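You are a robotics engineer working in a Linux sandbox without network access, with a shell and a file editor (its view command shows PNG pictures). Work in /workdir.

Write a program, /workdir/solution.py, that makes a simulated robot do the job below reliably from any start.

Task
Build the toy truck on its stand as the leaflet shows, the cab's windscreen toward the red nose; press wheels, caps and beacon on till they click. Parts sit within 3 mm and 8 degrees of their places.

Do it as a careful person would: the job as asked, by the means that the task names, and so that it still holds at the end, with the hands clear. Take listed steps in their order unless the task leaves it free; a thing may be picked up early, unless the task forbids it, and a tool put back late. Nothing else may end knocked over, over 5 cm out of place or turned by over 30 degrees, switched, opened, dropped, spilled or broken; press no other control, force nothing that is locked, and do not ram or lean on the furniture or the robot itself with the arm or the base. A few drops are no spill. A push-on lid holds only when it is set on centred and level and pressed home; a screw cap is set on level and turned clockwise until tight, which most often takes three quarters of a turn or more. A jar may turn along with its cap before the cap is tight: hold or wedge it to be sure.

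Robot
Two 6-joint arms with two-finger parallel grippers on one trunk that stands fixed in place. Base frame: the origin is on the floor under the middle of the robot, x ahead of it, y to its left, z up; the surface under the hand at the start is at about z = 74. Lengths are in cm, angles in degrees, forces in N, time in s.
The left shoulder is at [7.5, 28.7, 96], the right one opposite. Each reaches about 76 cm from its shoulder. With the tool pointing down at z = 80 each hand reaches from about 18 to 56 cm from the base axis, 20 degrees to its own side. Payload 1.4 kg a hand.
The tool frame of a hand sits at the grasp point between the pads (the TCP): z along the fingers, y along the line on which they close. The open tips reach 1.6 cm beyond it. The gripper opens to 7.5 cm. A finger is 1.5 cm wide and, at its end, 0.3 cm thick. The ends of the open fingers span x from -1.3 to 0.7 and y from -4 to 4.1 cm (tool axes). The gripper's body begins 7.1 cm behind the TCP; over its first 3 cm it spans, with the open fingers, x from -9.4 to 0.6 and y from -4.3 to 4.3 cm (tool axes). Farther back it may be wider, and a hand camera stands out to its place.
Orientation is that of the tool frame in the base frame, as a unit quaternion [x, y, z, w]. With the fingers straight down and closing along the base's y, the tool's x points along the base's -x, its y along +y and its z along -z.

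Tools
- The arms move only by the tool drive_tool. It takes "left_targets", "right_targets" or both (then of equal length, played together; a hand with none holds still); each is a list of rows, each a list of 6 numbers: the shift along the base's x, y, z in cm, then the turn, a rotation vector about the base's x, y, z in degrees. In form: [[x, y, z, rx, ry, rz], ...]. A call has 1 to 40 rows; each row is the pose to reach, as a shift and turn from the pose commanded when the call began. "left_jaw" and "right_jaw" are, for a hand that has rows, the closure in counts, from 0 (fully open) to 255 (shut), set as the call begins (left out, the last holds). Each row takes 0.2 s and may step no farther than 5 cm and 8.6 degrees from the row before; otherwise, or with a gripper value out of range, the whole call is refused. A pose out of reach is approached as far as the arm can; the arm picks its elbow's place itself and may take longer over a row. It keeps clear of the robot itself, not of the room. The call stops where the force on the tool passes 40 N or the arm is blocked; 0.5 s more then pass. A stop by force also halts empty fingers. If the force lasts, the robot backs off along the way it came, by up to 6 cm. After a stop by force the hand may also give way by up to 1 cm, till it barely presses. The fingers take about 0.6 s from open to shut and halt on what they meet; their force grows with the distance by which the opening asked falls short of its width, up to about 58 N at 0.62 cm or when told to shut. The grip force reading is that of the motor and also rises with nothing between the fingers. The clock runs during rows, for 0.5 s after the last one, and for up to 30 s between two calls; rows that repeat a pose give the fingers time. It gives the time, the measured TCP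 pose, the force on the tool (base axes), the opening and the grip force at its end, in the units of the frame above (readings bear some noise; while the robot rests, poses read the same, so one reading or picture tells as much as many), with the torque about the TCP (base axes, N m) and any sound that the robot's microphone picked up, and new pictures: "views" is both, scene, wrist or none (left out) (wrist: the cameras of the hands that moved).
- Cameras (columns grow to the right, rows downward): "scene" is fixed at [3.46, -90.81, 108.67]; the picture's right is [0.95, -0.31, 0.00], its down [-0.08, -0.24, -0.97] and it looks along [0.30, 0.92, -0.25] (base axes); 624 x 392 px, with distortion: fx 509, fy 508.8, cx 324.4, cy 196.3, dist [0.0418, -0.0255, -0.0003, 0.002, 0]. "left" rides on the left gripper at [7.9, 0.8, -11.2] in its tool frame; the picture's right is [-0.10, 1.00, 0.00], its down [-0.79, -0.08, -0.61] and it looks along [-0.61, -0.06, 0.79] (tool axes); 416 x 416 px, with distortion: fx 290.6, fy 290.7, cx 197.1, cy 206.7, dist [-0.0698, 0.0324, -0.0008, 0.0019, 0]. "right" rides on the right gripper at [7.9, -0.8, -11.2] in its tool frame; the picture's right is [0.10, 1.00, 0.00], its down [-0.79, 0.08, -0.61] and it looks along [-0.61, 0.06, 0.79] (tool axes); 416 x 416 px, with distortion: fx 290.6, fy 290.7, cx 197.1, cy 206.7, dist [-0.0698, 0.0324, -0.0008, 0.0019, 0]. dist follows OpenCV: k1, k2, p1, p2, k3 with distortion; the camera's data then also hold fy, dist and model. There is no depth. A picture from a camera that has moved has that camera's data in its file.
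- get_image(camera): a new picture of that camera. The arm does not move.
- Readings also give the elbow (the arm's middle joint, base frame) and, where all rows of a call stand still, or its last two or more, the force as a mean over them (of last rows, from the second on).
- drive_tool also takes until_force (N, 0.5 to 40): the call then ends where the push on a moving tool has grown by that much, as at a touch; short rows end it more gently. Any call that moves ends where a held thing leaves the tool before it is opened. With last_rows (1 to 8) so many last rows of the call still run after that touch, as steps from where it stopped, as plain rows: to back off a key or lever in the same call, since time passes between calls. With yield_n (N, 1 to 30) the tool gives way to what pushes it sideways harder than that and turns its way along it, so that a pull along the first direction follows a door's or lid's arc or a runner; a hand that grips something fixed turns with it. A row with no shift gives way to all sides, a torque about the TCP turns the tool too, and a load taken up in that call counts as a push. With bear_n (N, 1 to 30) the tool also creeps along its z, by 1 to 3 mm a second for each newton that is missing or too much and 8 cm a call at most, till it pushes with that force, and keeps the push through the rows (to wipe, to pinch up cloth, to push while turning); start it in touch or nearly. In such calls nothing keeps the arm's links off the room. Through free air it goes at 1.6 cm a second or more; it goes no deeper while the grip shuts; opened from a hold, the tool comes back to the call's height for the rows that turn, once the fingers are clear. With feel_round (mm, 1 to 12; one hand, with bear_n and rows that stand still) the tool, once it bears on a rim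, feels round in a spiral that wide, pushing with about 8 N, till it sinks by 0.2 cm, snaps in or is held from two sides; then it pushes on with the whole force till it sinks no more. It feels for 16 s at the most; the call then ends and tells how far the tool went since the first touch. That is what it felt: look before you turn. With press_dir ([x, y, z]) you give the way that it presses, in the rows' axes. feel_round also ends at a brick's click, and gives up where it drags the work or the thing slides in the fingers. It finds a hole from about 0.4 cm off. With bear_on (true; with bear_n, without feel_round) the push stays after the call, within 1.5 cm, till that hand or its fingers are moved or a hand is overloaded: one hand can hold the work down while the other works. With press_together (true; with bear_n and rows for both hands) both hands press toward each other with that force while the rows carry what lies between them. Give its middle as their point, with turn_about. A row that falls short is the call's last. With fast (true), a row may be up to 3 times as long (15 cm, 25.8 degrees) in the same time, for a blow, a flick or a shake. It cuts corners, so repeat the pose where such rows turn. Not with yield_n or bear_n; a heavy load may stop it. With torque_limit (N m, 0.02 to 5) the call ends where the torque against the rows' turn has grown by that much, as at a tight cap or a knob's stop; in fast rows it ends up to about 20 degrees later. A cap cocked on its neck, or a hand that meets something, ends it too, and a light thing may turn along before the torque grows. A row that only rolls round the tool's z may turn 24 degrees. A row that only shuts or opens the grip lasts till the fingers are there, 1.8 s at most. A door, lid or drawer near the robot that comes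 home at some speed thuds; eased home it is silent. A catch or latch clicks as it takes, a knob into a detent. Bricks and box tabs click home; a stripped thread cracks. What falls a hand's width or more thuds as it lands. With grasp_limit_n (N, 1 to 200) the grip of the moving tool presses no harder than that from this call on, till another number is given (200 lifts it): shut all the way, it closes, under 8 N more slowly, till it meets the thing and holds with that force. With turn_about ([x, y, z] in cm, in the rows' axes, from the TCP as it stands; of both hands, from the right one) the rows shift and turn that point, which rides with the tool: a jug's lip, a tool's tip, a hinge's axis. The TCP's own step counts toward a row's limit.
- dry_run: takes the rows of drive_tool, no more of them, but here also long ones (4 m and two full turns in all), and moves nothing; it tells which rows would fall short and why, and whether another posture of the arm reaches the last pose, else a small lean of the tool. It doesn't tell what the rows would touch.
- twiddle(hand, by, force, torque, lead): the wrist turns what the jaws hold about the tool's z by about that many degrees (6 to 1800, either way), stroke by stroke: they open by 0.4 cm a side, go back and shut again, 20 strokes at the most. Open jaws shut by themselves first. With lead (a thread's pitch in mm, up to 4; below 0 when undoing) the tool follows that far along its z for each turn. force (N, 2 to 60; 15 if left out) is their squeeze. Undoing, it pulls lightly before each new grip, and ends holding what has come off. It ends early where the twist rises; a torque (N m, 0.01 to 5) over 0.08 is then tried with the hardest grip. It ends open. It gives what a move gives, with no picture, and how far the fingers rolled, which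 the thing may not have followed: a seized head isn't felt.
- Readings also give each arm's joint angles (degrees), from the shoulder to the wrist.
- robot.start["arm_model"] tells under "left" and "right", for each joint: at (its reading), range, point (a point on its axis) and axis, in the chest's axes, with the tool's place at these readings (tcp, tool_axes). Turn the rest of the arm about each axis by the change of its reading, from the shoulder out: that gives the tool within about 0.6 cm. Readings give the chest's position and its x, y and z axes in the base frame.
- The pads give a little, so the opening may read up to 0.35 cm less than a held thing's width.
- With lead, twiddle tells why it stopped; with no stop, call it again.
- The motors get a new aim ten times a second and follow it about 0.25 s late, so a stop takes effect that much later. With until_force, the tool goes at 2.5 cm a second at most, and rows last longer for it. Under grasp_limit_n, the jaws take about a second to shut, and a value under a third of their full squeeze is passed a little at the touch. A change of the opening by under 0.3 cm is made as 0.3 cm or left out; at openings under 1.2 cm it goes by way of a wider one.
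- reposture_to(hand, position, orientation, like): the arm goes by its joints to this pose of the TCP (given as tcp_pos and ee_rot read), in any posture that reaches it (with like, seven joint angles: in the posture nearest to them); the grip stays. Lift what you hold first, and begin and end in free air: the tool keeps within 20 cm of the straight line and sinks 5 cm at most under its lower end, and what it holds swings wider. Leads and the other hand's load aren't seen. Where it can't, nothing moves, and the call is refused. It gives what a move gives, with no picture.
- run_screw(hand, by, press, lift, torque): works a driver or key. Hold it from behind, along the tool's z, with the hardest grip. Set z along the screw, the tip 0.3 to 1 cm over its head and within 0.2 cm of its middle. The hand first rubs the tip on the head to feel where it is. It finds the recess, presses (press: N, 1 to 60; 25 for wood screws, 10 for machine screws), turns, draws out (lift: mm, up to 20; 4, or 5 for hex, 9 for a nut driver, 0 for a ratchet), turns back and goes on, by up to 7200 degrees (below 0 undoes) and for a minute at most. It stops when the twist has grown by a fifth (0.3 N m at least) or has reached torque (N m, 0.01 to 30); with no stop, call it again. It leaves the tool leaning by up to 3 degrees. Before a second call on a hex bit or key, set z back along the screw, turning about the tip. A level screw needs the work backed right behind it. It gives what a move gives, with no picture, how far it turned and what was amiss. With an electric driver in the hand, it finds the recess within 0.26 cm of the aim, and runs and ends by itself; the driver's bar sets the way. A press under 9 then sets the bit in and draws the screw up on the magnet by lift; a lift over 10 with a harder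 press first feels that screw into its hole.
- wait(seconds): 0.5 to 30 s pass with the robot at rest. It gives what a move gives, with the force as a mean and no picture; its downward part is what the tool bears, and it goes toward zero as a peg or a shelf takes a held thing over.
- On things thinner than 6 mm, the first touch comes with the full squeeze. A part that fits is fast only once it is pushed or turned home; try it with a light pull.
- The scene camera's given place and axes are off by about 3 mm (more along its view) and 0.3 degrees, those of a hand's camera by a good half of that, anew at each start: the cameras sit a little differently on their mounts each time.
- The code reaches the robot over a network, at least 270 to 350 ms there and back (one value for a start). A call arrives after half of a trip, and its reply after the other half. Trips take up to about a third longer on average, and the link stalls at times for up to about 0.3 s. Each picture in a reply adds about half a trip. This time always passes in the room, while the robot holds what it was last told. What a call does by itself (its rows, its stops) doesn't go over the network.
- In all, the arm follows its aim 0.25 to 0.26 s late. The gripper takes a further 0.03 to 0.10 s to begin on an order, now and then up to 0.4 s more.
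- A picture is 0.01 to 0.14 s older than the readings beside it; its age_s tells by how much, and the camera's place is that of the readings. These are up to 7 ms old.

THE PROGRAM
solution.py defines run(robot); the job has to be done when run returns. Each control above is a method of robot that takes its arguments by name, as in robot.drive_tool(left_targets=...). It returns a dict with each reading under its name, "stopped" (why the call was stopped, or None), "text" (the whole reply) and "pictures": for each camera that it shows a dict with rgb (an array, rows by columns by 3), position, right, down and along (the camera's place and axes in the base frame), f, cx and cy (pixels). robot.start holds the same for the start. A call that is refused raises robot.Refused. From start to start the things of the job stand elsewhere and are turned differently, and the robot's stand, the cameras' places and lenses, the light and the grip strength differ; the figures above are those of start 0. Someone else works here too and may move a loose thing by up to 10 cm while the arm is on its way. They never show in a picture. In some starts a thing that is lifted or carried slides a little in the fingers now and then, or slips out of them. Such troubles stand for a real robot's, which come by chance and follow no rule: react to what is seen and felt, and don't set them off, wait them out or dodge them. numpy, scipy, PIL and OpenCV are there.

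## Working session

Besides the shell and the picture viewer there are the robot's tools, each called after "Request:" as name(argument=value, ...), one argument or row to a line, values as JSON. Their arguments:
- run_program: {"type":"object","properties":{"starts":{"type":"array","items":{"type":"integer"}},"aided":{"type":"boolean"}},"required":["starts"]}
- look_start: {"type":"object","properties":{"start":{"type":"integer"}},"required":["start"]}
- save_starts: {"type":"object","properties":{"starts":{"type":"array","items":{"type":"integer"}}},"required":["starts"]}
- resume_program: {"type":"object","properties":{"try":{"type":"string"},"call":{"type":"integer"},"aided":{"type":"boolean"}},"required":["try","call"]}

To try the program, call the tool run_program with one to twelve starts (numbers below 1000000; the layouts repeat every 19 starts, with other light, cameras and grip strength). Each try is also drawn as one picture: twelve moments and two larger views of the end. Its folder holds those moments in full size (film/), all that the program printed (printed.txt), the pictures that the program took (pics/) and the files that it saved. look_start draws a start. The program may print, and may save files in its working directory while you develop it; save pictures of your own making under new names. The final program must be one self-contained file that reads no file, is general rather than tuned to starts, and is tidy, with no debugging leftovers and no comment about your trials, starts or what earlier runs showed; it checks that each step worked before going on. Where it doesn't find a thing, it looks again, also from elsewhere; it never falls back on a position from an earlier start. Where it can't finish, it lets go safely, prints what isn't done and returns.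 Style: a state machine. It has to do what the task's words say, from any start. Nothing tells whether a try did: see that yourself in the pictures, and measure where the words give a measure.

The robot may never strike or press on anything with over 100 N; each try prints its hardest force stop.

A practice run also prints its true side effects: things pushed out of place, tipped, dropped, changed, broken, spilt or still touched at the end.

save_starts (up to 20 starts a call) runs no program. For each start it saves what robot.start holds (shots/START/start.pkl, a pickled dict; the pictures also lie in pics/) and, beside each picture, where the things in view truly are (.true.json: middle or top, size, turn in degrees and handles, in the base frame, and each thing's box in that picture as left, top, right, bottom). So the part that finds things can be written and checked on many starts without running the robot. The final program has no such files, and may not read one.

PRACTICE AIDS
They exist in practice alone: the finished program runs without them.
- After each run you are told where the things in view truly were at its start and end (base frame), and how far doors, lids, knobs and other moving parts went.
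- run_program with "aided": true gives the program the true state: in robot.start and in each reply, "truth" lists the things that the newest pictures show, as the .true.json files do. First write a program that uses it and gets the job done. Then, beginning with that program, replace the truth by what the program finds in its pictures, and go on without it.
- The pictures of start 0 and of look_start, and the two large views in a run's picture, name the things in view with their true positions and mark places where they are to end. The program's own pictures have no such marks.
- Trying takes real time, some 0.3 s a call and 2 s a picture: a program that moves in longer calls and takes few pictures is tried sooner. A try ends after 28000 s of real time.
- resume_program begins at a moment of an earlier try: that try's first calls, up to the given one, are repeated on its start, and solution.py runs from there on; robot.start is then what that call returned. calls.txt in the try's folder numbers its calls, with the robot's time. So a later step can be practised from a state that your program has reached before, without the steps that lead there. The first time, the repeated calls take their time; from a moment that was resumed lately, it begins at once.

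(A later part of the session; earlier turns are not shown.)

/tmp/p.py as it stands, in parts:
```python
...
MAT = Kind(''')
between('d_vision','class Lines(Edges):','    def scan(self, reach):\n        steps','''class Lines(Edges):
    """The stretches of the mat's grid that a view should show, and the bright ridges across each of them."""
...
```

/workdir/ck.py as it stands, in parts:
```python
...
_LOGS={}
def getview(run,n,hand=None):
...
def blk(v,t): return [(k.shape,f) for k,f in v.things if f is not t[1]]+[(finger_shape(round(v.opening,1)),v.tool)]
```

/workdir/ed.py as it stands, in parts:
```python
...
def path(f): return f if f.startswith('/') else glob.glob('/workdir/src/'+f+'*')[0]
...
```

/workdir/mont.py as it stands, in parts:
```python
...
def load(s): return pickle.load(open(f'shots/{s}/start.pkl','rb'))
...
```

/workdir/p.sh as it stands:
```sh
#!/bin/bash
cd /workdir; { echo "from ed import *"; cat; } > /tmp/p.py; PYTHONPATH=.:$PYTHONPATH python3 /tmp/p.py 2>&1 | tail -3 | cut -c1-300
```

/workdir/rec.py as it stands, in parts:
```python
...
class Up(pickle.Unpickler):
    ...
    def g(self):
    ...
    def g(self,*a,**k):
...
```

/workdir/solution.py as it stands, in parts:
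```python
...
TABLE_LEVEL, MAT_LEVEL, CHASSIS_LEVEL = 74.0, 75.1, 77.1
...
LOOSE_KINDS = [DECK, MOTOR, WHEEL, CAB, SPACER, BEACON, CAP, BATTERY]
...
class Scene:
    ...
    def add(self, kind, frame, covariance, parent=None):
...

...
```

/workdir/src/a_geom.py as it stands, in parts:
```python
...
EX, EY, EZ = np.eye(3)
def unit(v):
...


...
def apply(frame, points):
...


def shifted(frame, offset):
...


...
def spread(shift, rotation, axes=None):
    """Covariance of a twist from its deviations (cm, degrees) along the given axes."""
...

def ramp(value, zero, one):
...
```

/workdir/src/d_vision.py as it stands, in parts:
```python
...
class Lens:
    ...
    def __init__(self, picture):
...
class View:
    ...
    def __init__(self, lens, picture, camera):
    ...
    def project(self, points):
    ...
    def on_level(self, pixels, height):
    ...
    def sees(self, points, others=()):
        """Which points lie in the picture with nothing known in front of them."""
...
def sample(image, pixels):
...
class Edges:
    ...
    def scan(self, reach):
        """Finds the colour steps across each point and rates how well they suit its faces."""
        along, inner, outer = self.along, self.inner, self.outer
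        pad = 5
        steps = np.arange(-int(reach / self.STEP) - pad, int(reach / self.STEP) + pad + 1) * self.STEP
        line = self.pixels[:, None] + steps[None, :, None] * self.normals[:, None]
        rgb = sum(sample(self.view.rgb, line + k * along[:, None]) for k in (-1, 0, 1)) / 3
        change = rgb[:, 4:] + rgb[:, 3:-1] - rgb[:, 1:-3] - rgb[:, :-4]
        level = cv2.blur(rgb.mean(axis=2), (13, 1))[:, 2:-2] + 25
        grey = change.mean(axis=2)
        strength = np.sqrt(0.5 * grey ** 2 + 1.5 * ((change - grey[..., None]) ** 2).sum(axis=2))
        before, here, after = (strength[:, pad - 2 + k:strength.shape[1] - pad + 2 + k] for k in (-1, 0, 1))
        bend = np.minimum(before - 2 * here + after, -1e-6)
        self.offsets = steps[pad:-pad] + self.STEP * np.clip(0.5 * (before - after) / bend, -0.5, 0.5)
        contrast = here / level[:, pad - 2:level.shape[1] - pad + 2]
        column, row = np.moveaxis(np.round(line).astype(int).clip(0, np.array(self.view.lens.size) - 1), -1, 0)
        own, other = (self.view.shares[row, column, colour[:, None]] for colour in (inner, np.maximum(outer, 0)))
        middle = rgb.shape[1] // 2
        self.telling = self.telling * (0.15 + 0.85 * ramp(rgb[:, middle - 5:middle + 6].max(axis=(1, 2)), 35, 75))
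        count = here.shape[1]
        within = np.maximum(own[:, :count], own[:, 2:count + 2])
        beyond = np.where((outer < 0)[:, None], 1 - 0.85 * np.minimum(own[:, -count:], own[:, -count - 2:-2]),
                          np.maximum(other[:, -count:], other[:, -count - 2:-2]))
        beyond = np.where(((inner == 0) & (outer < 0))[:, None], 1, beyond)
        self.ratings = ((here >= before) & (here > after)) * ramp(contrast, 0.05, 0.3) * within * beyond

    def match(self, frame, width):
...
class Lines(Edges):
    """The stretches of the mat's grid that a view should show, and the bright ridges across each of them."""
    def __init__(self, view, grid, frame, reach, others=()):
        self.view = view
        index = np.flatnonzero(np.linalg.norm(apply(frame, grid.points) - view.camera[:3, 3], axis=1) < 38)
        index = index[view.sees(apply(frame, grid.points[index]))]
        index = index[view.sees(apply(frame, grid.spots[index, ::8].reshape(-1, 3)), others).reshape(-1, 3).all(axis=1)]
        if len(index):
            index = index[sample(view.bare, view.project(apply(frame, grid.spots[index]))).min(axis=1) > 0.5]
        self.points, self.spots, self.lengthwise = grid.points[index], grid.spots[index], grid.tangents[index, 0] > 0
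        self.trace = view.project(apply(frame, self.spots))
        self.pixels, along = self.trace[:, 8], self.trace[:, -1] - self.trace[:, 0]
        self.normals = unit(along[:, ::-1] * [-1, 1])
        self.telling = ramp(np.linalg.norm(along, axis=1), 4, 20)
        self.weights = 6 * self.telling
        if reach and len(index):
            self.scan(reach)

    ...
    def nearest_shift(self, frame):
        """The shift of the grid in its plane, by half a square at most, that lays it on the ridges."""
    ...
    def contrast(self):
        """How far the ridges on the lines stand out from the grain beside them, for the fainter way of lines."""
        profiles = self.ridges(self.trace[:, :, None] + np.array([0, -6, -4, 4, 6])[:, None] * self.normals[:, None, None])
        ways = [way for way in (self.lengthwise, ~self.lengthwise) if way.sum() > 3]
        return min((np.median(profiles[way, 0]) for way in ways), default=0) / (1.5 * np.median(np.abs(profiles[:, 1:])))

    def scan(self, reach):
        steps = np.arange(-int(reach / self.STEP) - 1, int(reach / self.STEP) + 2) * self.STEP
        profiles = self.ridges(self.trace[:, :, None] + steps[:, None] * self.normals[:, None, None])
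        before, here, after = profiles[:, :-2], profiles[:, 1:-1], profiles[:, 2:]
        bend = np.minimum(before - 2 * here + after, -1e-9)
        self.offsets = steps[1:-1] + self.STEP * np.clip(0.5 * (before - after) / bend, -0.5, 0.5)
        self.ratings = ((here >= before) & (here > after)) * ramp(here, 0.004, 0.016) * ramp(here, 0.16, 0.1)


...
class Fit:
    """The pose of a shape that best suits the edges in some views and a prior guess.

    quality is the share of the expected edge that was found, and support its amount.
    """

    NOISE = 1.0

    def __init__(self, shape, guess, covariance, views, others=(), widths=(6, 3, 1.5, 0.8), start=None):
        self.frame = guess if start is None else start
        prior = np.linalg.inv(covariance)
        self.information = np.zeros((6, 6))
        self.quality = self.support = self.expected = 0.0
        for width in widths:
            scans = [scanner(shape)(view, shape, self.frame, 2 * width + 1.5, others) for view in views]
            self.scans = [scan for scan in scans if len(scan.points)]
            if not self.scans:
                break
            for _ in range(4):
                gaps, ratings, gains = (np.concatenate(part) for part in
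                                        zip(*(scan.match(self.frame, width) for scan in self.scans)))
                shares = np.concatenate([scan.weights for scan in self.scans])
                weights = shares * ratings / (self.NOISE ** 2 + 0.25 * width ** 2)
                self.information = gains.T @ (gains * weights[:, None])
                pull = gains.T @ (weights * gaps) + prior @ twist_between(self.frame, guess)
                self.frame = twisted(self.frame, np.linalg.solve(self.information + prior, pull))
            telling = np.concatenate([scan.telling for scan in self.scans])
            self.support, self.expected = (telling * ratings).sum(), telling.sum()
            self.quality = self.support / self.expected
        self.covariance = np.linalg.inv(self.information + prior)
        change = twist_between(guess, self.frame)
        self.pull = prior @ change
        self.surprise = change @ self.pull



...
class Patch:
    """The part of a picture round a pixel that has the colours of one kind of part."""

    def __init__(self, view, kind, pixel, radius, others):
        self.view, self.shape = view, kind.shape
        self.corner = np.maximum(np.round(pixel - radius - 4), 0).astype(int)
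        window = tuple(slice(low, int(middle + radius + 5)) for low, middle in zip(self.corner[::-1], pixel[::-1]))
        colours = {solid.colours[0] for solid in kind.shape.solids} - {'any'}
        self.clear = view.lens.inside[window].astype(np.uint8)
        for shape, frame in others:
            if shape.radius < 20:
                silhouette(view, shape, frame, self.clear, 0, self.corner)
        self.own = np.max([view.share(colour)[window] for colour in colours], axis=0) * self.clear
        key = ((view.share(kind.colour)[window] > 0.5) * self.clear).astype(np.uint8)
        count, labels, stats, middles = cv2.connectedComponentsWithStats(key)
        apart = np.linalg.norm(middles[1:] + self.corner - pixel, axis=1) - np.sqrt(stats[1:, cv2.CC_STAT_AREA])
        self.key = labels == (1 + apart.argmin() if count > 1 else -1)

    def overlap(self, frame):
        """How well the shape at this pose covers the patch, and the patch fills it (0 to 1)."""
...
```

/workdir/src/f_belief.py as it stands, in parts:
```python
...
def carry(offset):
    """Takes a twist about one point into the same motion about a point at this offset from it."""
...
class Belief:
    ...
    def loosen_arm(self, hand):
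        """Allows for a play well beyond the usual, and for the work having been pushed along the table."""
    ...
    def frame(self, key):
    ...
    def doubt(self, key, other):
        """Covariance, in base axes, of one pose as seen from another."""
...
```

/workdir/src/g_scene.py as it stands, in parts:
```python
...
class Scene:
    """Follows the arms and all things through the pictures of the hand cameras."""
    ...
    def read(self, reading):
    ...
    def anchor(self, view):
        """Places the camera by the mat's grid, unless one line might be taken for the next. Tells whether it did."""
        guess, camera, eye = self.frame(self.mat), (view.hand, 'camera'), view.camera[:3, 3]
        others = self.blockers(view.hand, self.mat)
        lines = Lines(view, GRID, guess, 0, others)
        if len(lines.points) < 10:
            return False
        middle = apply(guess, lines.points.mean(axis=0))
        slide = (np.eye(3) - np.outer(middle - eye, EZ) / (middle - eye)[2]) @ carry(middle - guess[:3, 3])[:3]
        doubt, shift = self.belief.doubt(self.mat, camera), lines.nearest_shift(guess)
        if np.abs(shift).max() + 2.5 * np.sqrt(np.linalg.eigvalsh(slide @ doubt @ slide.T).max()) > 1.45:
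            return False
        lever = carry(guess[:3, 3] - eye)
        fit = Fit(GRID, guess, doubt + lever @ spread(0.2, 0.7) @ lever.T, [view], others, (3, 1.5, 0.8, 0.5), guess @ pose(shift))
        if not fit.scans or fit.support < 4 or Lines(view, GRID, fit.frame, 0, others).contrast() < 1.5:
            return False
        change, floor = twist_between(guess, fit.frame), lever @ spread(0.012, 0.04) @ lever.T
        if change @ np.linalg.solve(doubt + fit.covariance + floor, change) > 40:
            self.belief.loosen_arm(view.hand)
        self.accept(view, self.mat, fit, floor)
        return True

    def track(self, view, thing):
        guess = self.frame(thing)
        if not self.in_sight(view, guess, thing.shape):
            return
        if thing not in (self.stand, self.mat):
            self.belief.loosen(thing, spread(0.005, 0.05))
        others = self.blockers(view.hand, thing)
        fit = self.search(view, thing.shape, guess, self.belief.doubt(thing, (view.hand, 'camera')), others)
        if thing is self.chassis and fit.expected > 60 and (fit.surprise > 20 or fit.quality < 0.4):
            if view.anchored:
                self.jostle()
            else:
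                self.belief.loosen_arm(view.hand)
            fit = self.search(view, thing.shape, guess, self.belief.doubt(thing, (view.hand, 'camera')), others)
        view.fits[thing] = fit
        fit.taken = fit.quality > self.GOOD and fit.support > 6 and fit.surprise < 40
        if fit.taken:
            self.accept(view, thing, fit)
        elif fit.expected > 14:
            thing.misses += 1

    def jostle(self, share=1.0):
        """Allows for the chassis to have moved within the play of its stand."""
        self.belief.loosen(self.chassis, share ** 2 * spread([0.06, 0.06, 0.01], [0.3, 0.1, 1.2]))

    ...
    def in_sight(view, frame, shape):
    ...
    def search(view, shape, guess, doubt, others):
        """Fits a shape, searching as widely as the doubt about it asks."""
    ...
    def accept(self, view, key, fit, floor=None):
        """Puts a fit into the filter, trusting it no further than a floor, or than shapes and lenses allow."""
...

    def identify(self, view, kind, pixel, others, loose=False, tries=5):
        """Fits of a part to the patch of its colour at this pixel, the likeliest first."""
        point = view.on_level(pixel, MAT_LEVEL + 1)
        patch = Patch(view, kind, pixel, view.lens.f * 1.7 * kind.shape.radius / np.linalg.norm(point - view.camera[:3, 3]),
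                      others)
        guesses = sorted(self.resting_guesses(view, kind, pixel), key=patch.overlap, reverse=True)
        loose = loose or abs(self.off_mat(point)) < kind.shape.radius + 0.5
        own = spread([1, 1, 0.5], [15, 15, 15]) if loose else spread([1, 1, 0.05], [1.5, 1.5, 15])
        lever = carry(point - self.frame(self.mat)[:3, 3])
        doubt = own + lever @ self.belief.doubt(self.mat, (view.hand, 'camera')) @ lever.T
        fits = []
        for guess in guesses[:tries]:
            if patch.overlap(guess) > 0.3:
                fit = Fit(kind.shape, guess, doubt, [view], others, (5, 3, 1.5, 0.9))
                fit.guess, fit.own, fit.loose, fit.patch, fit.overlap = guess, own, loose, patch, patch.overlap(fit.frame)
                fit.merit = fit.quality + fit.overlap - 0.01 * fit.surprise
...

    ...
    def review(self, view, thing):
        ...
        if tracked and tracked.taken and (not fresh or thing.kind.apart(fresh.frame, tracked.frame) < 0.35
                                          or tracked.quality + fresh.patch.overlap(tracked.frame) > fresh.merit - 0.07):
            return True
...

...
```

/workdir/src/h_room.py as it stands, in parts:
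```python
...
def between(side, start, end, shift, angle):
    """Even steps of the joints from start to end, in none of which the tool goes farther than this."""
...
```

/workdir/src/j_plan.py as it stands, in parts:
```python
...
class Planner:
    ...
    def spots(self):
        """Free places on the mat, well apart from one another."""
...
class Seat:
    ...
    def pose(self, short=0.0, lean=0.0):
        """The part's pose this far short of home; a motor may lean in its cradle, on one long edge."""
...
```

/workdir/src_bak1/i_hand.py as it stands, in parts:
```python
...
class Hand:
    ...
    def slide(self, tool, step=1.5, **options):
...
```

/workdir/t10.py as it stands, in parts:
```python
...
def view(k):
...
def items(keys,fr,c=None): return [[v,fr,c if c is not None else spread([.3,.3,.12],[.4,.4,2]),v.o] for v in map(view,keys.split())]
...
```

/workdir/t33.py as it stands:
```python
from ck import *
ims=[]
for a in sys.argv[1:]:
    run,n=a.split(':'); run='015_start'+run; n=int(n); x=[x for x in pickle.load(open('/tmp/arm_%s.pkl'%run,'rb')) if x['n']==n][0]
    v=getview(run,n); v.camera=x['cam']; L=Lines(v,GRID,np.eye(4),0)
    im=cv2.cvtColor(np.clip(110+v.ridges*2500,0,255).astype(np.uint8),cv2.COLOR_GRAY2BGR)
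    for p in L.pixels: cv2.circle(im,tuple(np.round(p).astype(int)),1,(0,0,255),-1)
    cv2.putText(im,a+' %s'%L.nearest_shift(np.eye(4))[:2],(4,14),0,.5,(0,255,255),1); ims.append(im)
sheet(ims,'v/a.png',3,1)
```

View /workdir/v/a.png

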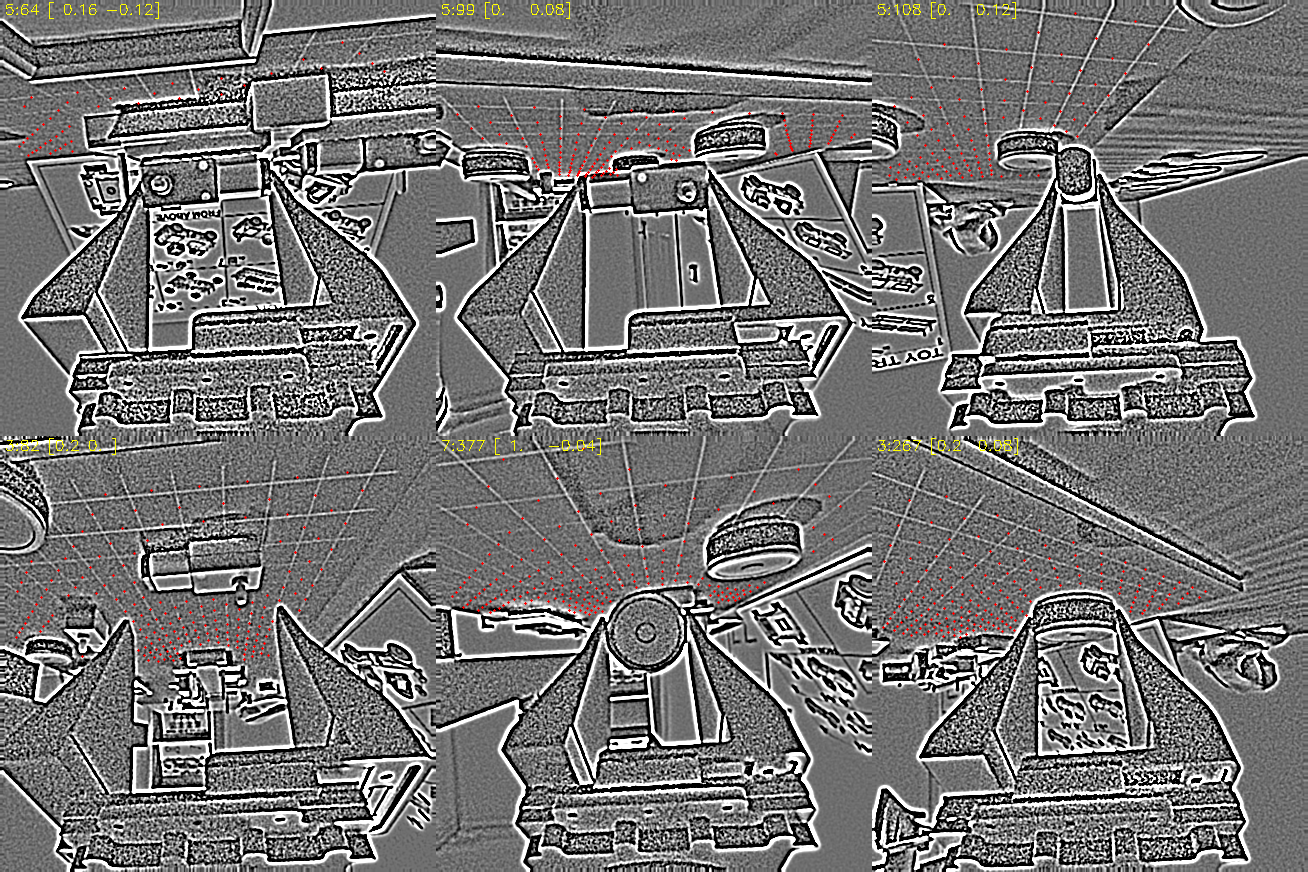

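```bash
cd /workdir && export OMP_NUM_THREADS=1 OPENBLAS_NUM_THREADS=1; ./p.sh <<'E'
between('d_vision','''        index = np.flatnonzero(np.linalg.norm(apply(frame, grid.points)''','''        if reach and len(index):''','''        ends = view.project(apply(frame, grid.spots[:, [0, -1]]))
        normals = unit((ends[:, 1] - ends[:, 0])[:, ::-1] * [-1, 1])
        beside = view.project(apply(frame, grid.points + np.cross(EZ, grid.tangents))) - ends.mean(axis=1)
        telling = ramp(np.abs((beside * normals).sum(axis=1)), 5, 11) * ramp(np.linalg.norm(ends[:, 1] - ends[:, 0], axis=1), 4, 20)
        index = np.flatnonzero((telling > 0.15) & view.sees(apply(frame, grid.points)))
        index = index[view.sees(apply(frame, grid.spots[index, ::8].reshape(-1, 3)), others).reshape(-1, 3).all(axis=1)]
        if len(index):
            index = index[sample(view.bare, view.project(apply(frame, grid.spots[index]))).min(axis=1) > 0.5]
        self.points, self.spots, self.lengthwise = grid.points[index], grid.spots[index], grid.tangents[index, 0] > 0
        self.trace, self.normals, self.telling = view.project(apply(frame, self.spots)), normals[index], telling[index]
        self.pixels, self.weights = self.trace[:, 8], 6 * self.telling
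''')
sub('d_vision','''        ways = [way for way in (self.lengthwise, ~self.lengthwise) if way.sum() > 3]
        return min((np.median(profiles[way, 0]) for way in ways), default=0) / (1.5 * np.median(np.abs(profiles[:, 1:])))
''','''        ways = [way for way in (self.lengthwise, ~self.lengthwise) if way.sum() > 3]
        ridge = min((np.average(profiles[way, 0].clip(-0.03, 0.03), weights=self.telling[way]) for way in ways), default=0)
        return ridge / (1.5 * np.median(np.abs(profiles[:, 1:])))
''')
sub('d_vision','''            self.scans = [scan for scan in scans if len(scan.points)]
            if not self.scans:''','''            scans = [scan for scan in scans if len(scan.points)]
            if not scans:''')
f=path('d_vision'); s=open(f).read().replace('self.scans','scans'); open(f,'w').write(s)
sub('g_scene','if not fit.scans or fit.support < 4 or','if fit.support < 4 or')
sub('g_scene','if len(lines.points) < 10:','if len(lines.points) < 8:')
sub('g_scene','''    def identify(self, view, kind, pixel, others, loose=False, tries=5):
        """Fits of a part to the patch of its colour at this pixel, the likeliest first."""
        point = view.on_level(pixel, MAT_LEVEL + 1)
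        patch = Patch(view, kind, pixel, view.lens.f * 1.7 * kind.shape.radius / np.linalg.norm(point - view.camera[:3, 3]),
                      others)
''','''    def identify(self, view, kind, pixel, others, loose=False, tries=5):
        """Fits of a part to the patch of its colour at this pixel, the likeliest first."""
        point, patch = view.on_level(pixel, MAT_LEVEL + 1), Patch(view, kind, pixel, others)
''')
sub('g_scene','fit.guess, fit.own, fit.loose, fit.patch, fit.overlap = guess, own, loose, patch, patch.overlap(fit.frame)','fit.guess, fit.own, fit.loose, fit.overlap = guess, own, loose, patch.overlap(fit.frame)')
sub('g_scene','tracked.quality + fresh.patch.overlap(tracked.frame) > fresh.merit - 0.07','tracked.quality + Patch(view, kind, pixel, others).overlap(tracked.frame) > fresh.merit - 0.07')
sub('d_vision','''    def __init__(self, view, kind, pixel, radius, others):
        self.view, self.shape = view, kind.shape
''','''    def __init__(self, view, kind, pixel, others):
        self.view, self.shape = view, kind.shape
        radius = 1.7 * kind.shape.radius * view.lens.f / np.linalg.norm(view.on_level(pixel, MAT_LEVEL + 1) - view.camera[:3, 3])
''')
E
(python3 t32.py 015_start3 015_start5 015_start7 & python3 t32.py 015_start8 015_start12 015_start18; wait) 2>&1 | sed 's/np.float[0-9]*//g' | cut -c1-420
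```

```text
015_start3 250 locked 243 unlocked with lines [(19, 169, (-0.3))] prior err [0.058 0.117 0.215 0.323] contrast [2.508 3.228 3.861] 43s
015_start5 282 locked 210 unlocked with lines [(63, 30, (1.0)), (122, 38, (-0.0)), (132, 51, (-0.7))] prior err [0.08  0.143 0.219 0.248] contrast [2.736 3.906 4.93 ] 44s
015_start7 436 locked 400 unlocked with lines [(23, 180, (2.9)), (445, 29, (1.1)), (480, 54, (-0.7)), (570, 27, (2.6)), (632, 91, (2.7)), (633, 31, (2.9))] prior err [0.063 0.121 0.189 0.199] contrast [2.5   3.128 4.006] 80s
015_start8 427 locked 219 unlocked with lines [(21, 79, (3.7)), (171, 75, (-0.4)), (206, 83, (0.2)), (241, 74, (-0.2)), (268, 30, (3.8)), (313, 26, (2.9)), (414, 135, (2.5)), (474, 127, (-2.0)), (477, 143, (-2.0)), (545, 119, (-1.8)), (548, 130, (2.0)), (616, 125, (-2.2)), (619, 138, (-0.2))] prior err [0.086 0.391 0.848 0.927] contrast [2.151 3.423 4.293] 134s
015_start12 743 locked 641 unlocked with lines [(61, 29, (3.0)), (64, 31, (-0.4)), (65, 28, (-0.9)), (66, 29, (3.1)), (67, 29, (0.3)), (68, 30, (2.3)), (71, 30, (4.4)), (73, 28, (2.5)), (76, 34, (-1.8)), (199, 37, (0.0)), (200, 35, (-0.6)), (206, 26, (-0.4)), (363, 39, (-0.3)), (371, 37, (-0.8))] prior err [0.068 0.123 0.292 0.746] contrast [3.832 5.701 7.381] 101s
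015_start18 257 locked 183 unlocked with lines [(64, 40, (2.3)), (65, 38, (2.2)), (66, 37, (-1.0)), (67, 36, (-0.8)), (68, 36, (-0.9)), (71, 36, (-1.1)), (72, 34, (-1.2)), (73, 37, (-1.1)), (74, 37, (-0.6)), (75, 37, (-0.8)), (78, 38, (-1.7)), (79, 41, (3.6)), (80, 28, (-0.1)), (81, 28, (0.1))] prior err [0.089 0.198 0.915 0.947] contrast [1.743 4.356 5.421] 48s
```

```bash
cd /workdir && export OMP_NUM_THREADS=1 OPENBLAS_NUM_THREADS=1; cat > t34.py <<'E'
import pickle,numpy as np,sys
np.set_printoptions(precision=2,suppress=True,linewidth=200)
o=pickle.load(open('/tmp/arm_015_start%s.pkl'%sys.argv[1],'rb'))
for x in o:
    if int(sys.argv[2])<=x['n']<=int(sys.argv[3]) and (len(sys.argv)<5 or np.linalg.norm(x['tw'][:3])>.3): print(x['n'],x['h'][0],x['a'],x['m'],'c%.1f'%x['c'],x['tw'][:3],(x['tw'][3:]*57.3).round(1),x['sd'][:3],x['cha'][:3,3],'%.1f'%(np.arctan2(x['cha'][1,0],x['cha'][0,0])*57.3))
E
python3 t34.py 18 56 68; python3 t34.py 18 69 999 big | head -8;  python3 t34.py 8 30 999 big | head -8; python3 t33.py 18:64 18:66 12:64 | cut -c1-100
```

```text
56 l True 65 c6.9 [0.04 0.09 0.02] [ 0.  -0.2  0.2] [0.21 0.1  0.11] [-0.03  0.01  1.99] -0.1
58 l True 39 c6.2 [ 0.18 -0.11 -0.08] [-0.1 -0.2 -0.2] [0.25 0.16 0.14] [-0.03  0.01  1.99] -0.1
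59 l True 19 c6.5 [-0.03  0.04  0.01] [0. 0. 0.] [0.1  0.07 0.07] [-0.03  0.01  1.99] -0.1
62 l True 32 c6.1 [ 0.01 -0.01 -0.03] [-0. -0. -0.] [0.1  0.08 0.08] [-0.03  0.01  1.99] -0.1
63 l True 38 c6.4 [ 0.08 -0.07  0.01] [-0.1 -0.1 -0.2] [0.12 0.16 0.15] [-0.05  0.    1.99] -0.8
64 l False 40 c2.3 [0. 0. 0.] [0. 0. 0.] [0.07 0.08 0.08] [-0.05  0.    1.99] -0.8
65 l False 38 c2.2 [0. 0. 0.] [0. 0. 0.] [0.3  0.4  0.35] [-0.05  0.    1.99] -0.8
66 l False 37 c-1.0 [0. 0. 0.] [0. 0. 0.] [0.41 0.54 0.47] [-0.05  0.    1.99] -0.8
67 l False 36 c-0.8 [0. 0. 0.] [0. 0. 0.] [0.5  0.65 0.57] [-0.05  0.    1.99] -0.8
68 l False 36 c-0.9 [0. 0. 0.] [0. 0. 0.] [0.55 0.73 0.63] [-0.05  0.    1.99] -0.8
80 l False 28 c-0.1 [0.04 0.28 0.43] [0.9 0.2 0.1] [0.08 0.06 0.05] [-0.05  0.    1.99] -0.8
89 l False 20 c0.5 [-0.6  -0.06 -0.48] [4.9 0.1 2.5] [0.67 0.88 0.72] [-0.05  0.    1.99] -0.7
92 l False 25 c0.1 [ 0.41 -0.04  0.24] [ 1.5 -0.1 -0.8] [0.14 0.14 0.09] [-0.05 -0.    2.  ] -0.6
100 l True 41 c3.8 [0.05 0.28 0.13] [-2.4  0.5 -0.2] [0.08 0.07 0.06] [-0.05 -0.02  2.02] -0.5
102 l False 32 c-0.0 [-0.03  0.17  0.27] [0.6 0.3 0.1] [0.05 0.05 0.04] [-0.05 -0.02  2.02] -0.5
120 l True 27 c1.7 [0.19 0.88 0.05] [ 0.5  0.2 -0.4] [0.25 0.32 0.27] [-0.18 -0.    1.96] -0.1
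121 l True 40 c2.4 [ 0.   -0.95  0.04] [-0.1 -0.2  0.4] [0.08 0.05 0.05] [-0.15 -0.18  1.91] 1.7
131 l False 34 c0.1 [-0.06  0.25  0.38] [0.8 0.6 0.1] [0.31 0.4  0.35] [-0.07 -0.16  1.89] -0.5
56 l False 1 c0.0 [0.3  0.3  0.52] [ 0.8 -1.   0.3] [0.06 0.08 0.08] [-0.01  0.04  2.  ] -0.0
57 l False 10 c-0.5 [0.12 0.17 0.29] [ 0.4 -0.4  0.1] [0.22 0.3  0.16] [-0.01  0.04  2.  ] -0.0
65 l False 10 c-0.3 [0.16 0.17 0.28] [ 0.4 -0.5  0.2] [0.46 0.58 0.48] [-0.01  0.04  2.  ] -0.0
68 l False 6 c-0.4 [0.15 0.23 0.38] [ 0.6 -0.4  0.2] [0.48 0.59 0.43] [-0.01  0.04  2.  ] -0.0
75 l False 8 c-0.1 [0.15 0.21 0.35] [ 0.5 -0.4  0.2] [0.54 0.65 0.48] [-0.01  0.04  2.  ] -0.0
86 l False 17 c0.0 [0.28 0.41 0.65] [ 1.  -1.   0.4] [0.59 0.7  0.52] [-0.01  0.04  2.  ] -0.0
106 l True 77 c4.3 [0.24 0.26 0.77] [ 0.9 -0.6 -0.1] [0.05 0.05 0.04] [ 0.05 -0.02  1.98] -0.1
107 l True 78 c4.0 [-0.29 -0.16 -0.74] [-0.8  0.5  0.2] [0.06 0.06 0.05] [ 0.05 -0.02  1.98] -0.1
```

View /workdir/v/a.png

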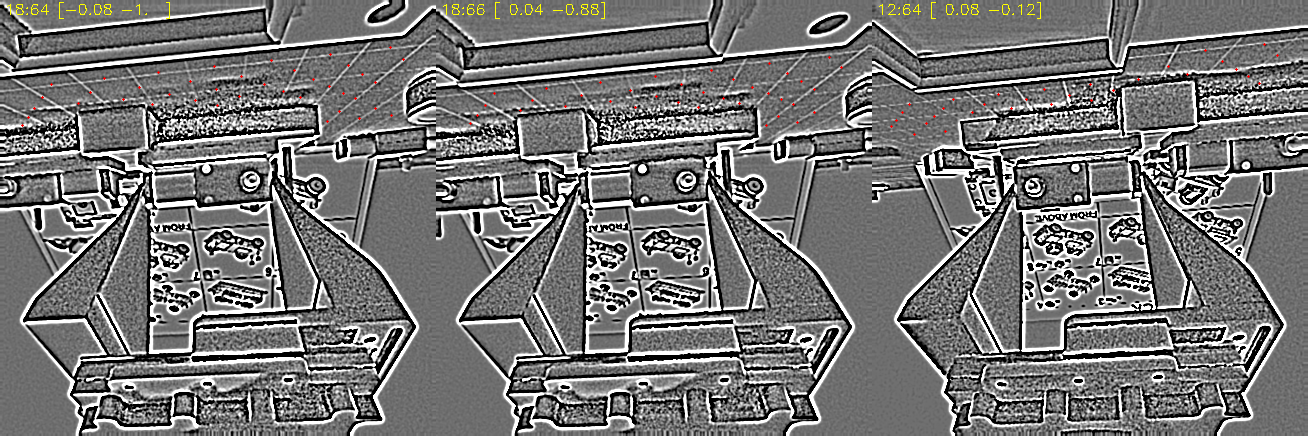

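```bash
cd /workdir && export OMP_NUM_THREADS=1 OPENBLAS_NUM_THREADS=1; ./p.sh <<'E'
between('g_scene','''        doubt, shift = self.belief.doubt(self.mat, camera), lines.nearest_shift(guess)''','''        change, floor =''','''        doubt, lever = self.belief.doubt(self.mat, camera), carry(guess[:3, 3] - eye)
        leeway = 1.45 - 2.5 * np.sqrt(np.linalg.eigvalsh(slide @ doubt @ slide.T).max())
        fits = [Fit(GRID, guess, doubt + lever @ spread(0.1, 0.5) @ lever.T, [view], others, (3, 1.5, 0.8, 0.5), guess @ pose(shift))
                for shift in (np.zeros(3), lines.nearest_shift(guess)) if np.abs(shift).max() < leeway]
        fit = max(fits, key=lambda fit: fit.support, default=None)
        if not fit or fit.support < 4 or Lines(view, GRID, fit.frame, 0, others).contrast() < 2:
            return False
''')
between('g_scene','''        fit = self.search(view, thing.shape, guess, self.belief.doubt(thing, (view.hand, 'camera')), others)
        if thing is self.chassis''','''    def jostle(''','''        doubt = self.belief.doubt(thing, (view.hand, 'camera'))
        fit = self.search(view, thing.shape, guess, doubt, others)
        if thing is self.chassis and fit.expected > 60 and (fit.surprise > 20 or fit.quality < 0.45):
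            wider = self.search(view, thing.shape, guess, doubt + spread(0.25, 1.5), others)
            if wider.quality > max(self.GOOD, fit.quality + 0.08 * (fit.surprise < 20)) - 0.01:
                self.jostle() if view.anchored else self.belief.loosen_arm(view.hand)
                fit = wider
        view.fits[thing] = fit
        fit.taken = max(fit.quality, fit.match - 0.2) > self.GOOD and fit.support > 6 and fit.surprise < 40
        if fit.taken:
            self.accept(view, thing, fit)
        elif fit.expected > 14:
            thing.misses += 1

''')
sub('d_vision','''        self.ratings = ((here >= before) & (here > after)) * ramp(contrast, 0.05, 0.3) * within * beyond
''','''        self.steps = ((here >= before) & (here > after)) * ramp(contrast, 0.05, 0.3)
        self.ratings = self.steps * (0.15 + 0.85 * within * beyond)

    def found(self, frame):
        """Per point: how clear a step, of whatever colours, lies within a pixel of it."""
        moved = ((self.view.project(apply(frame, self.points)) - self.pixels) * self.normals).sum(axis=1)
        return (np.minimum(2 * self.steps, 1) * ramp(np.abs(self.offsets - moved[:, None]), 1.1, 0.6)).max(axis=1)
''')
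sub('d_vision','''        self.ratings = ((here >= before) & (here > after)) * ramp(here, 0.004, 0.016) * ramp(here, 0.16, 0.1)''','''        self.steps = self.ratings = ((here >= before) & (here > after)) * ramp(here, 0.004, 0.016) * ramp(here, 0.16, 0.1)''')
sub('d_vision','''            self.quality = self.support / self.expected
''','''            self.quality = self.support / self.expected
            self.match = telling @ np.concatenate([scan.found(self.frame) for scan in scans]) / self.expected
''')
sub('d_vision','self.quality = self.support = self.expected = 0.0','self.quality = self.match = self.support = self.expected = 0.0')
sub('d_vision','''    quality is the share of the expected edge that was found, and support its amount.''','''    quality is the share of the expected edge that was found with its colours, and support its amount;
    match is the share that was found with any colours.''')
E
cat > t35.py <<'E'
# match/quality of right and wrong poses
from ck import *
rng=np.random.default_rng(0); res={}
for run in ('015_start3','015_start5','015_start7','015_start18'):
    done=set()
    for n in range(27,420,4):
        try: v=getview(run,n)
        except Exception: break
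        if v.n in done: continue
        done.add(v.n); s=[s for s in _LOGS['runs/'+run][1] if s[0]==v.n][-1] if 0 else None
        for t in v.things:
            if t[0] not in LOOSE_KINDS or not Scene.in_sight(v,t[1],t[0].shape): continue
            o=blk(v,t); f=Fit(t[0].shape,t[1],spread(.1,1.5),[v],o,(3,1.5,.9))
            if f.expected<12: continue
            d=unit(rng.normal(size=3)*[1,1,.01])*.7; g=Fit(t[0].shape,shifted(t[1],d),spread(.07,1.5),[v],o,(3,1.5,.9))
            res.setdefault(t[0].name,[]).append((f.quality,f.match,g.quality,g.match,np.linalg.norm(g.frame[:3,3]-f.frame[:3,3])))
for k,r in res.items():
    r=np.array(r); w=r[r[:,4]>.4]
    print(k,len(r),'right q',np.percentile(r[:,0],[10,25,50]),'m',np.percentile(r[:,1],[10,25,50]),'wrong q',np.percentile(w[:,2],[50,90,98]),'m',np.percentile(w[:,3],[50,90,98]))
E
python3 t35.py
```

```text
wheel 348 right q [0.35 0.49 0.59] m [0.67 0.81 0.88] wrong q [0.06 0.24 0.53] m [0.19 0.47 0.76]
motor 748 right q [0.21 0.35 0.53] m [0.42 0.6  0.76] wrong q [0.15 0.44 0.58] m [0.39 0.68 0.84]
spacer 148 right q [0.38 0.52 0.7 ] m [0.59 0.76 0.94] wrong q [0.07 0.47 0.6 ] m [0.21 0.69 0.79]
cap 24 right q [0.24 0.45 0.67] m [0.72 0.82 0.87] wrong q [0.03 0.12 0.23] m [0.12 0.25 0.45]
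deck 112 right q [0.49 0.54 0.62] m [0.6  0.71 0.82] wrong q [0.24 0.57 0.86] m [0.38 0.79 0.95]
cab 18 right q [0.61 0.73 0.77] m [0.83 0.85 0.97] wrong q [0.21 0.38 0.54] m [0.28 0.53 0.72]
beacon 3 right q [0.69 0.73 0.8 ] m [0.87 0.9  0.95] wrong q [0.08 0.45 0.52] m [0.11 0.61 0.71]
battery 3 right q [0.53 0.54 0.57] m [0.86 0.9  0.96] wrong q [0.19 0.24 0.25] m [0.27 0.53 0.58]
```

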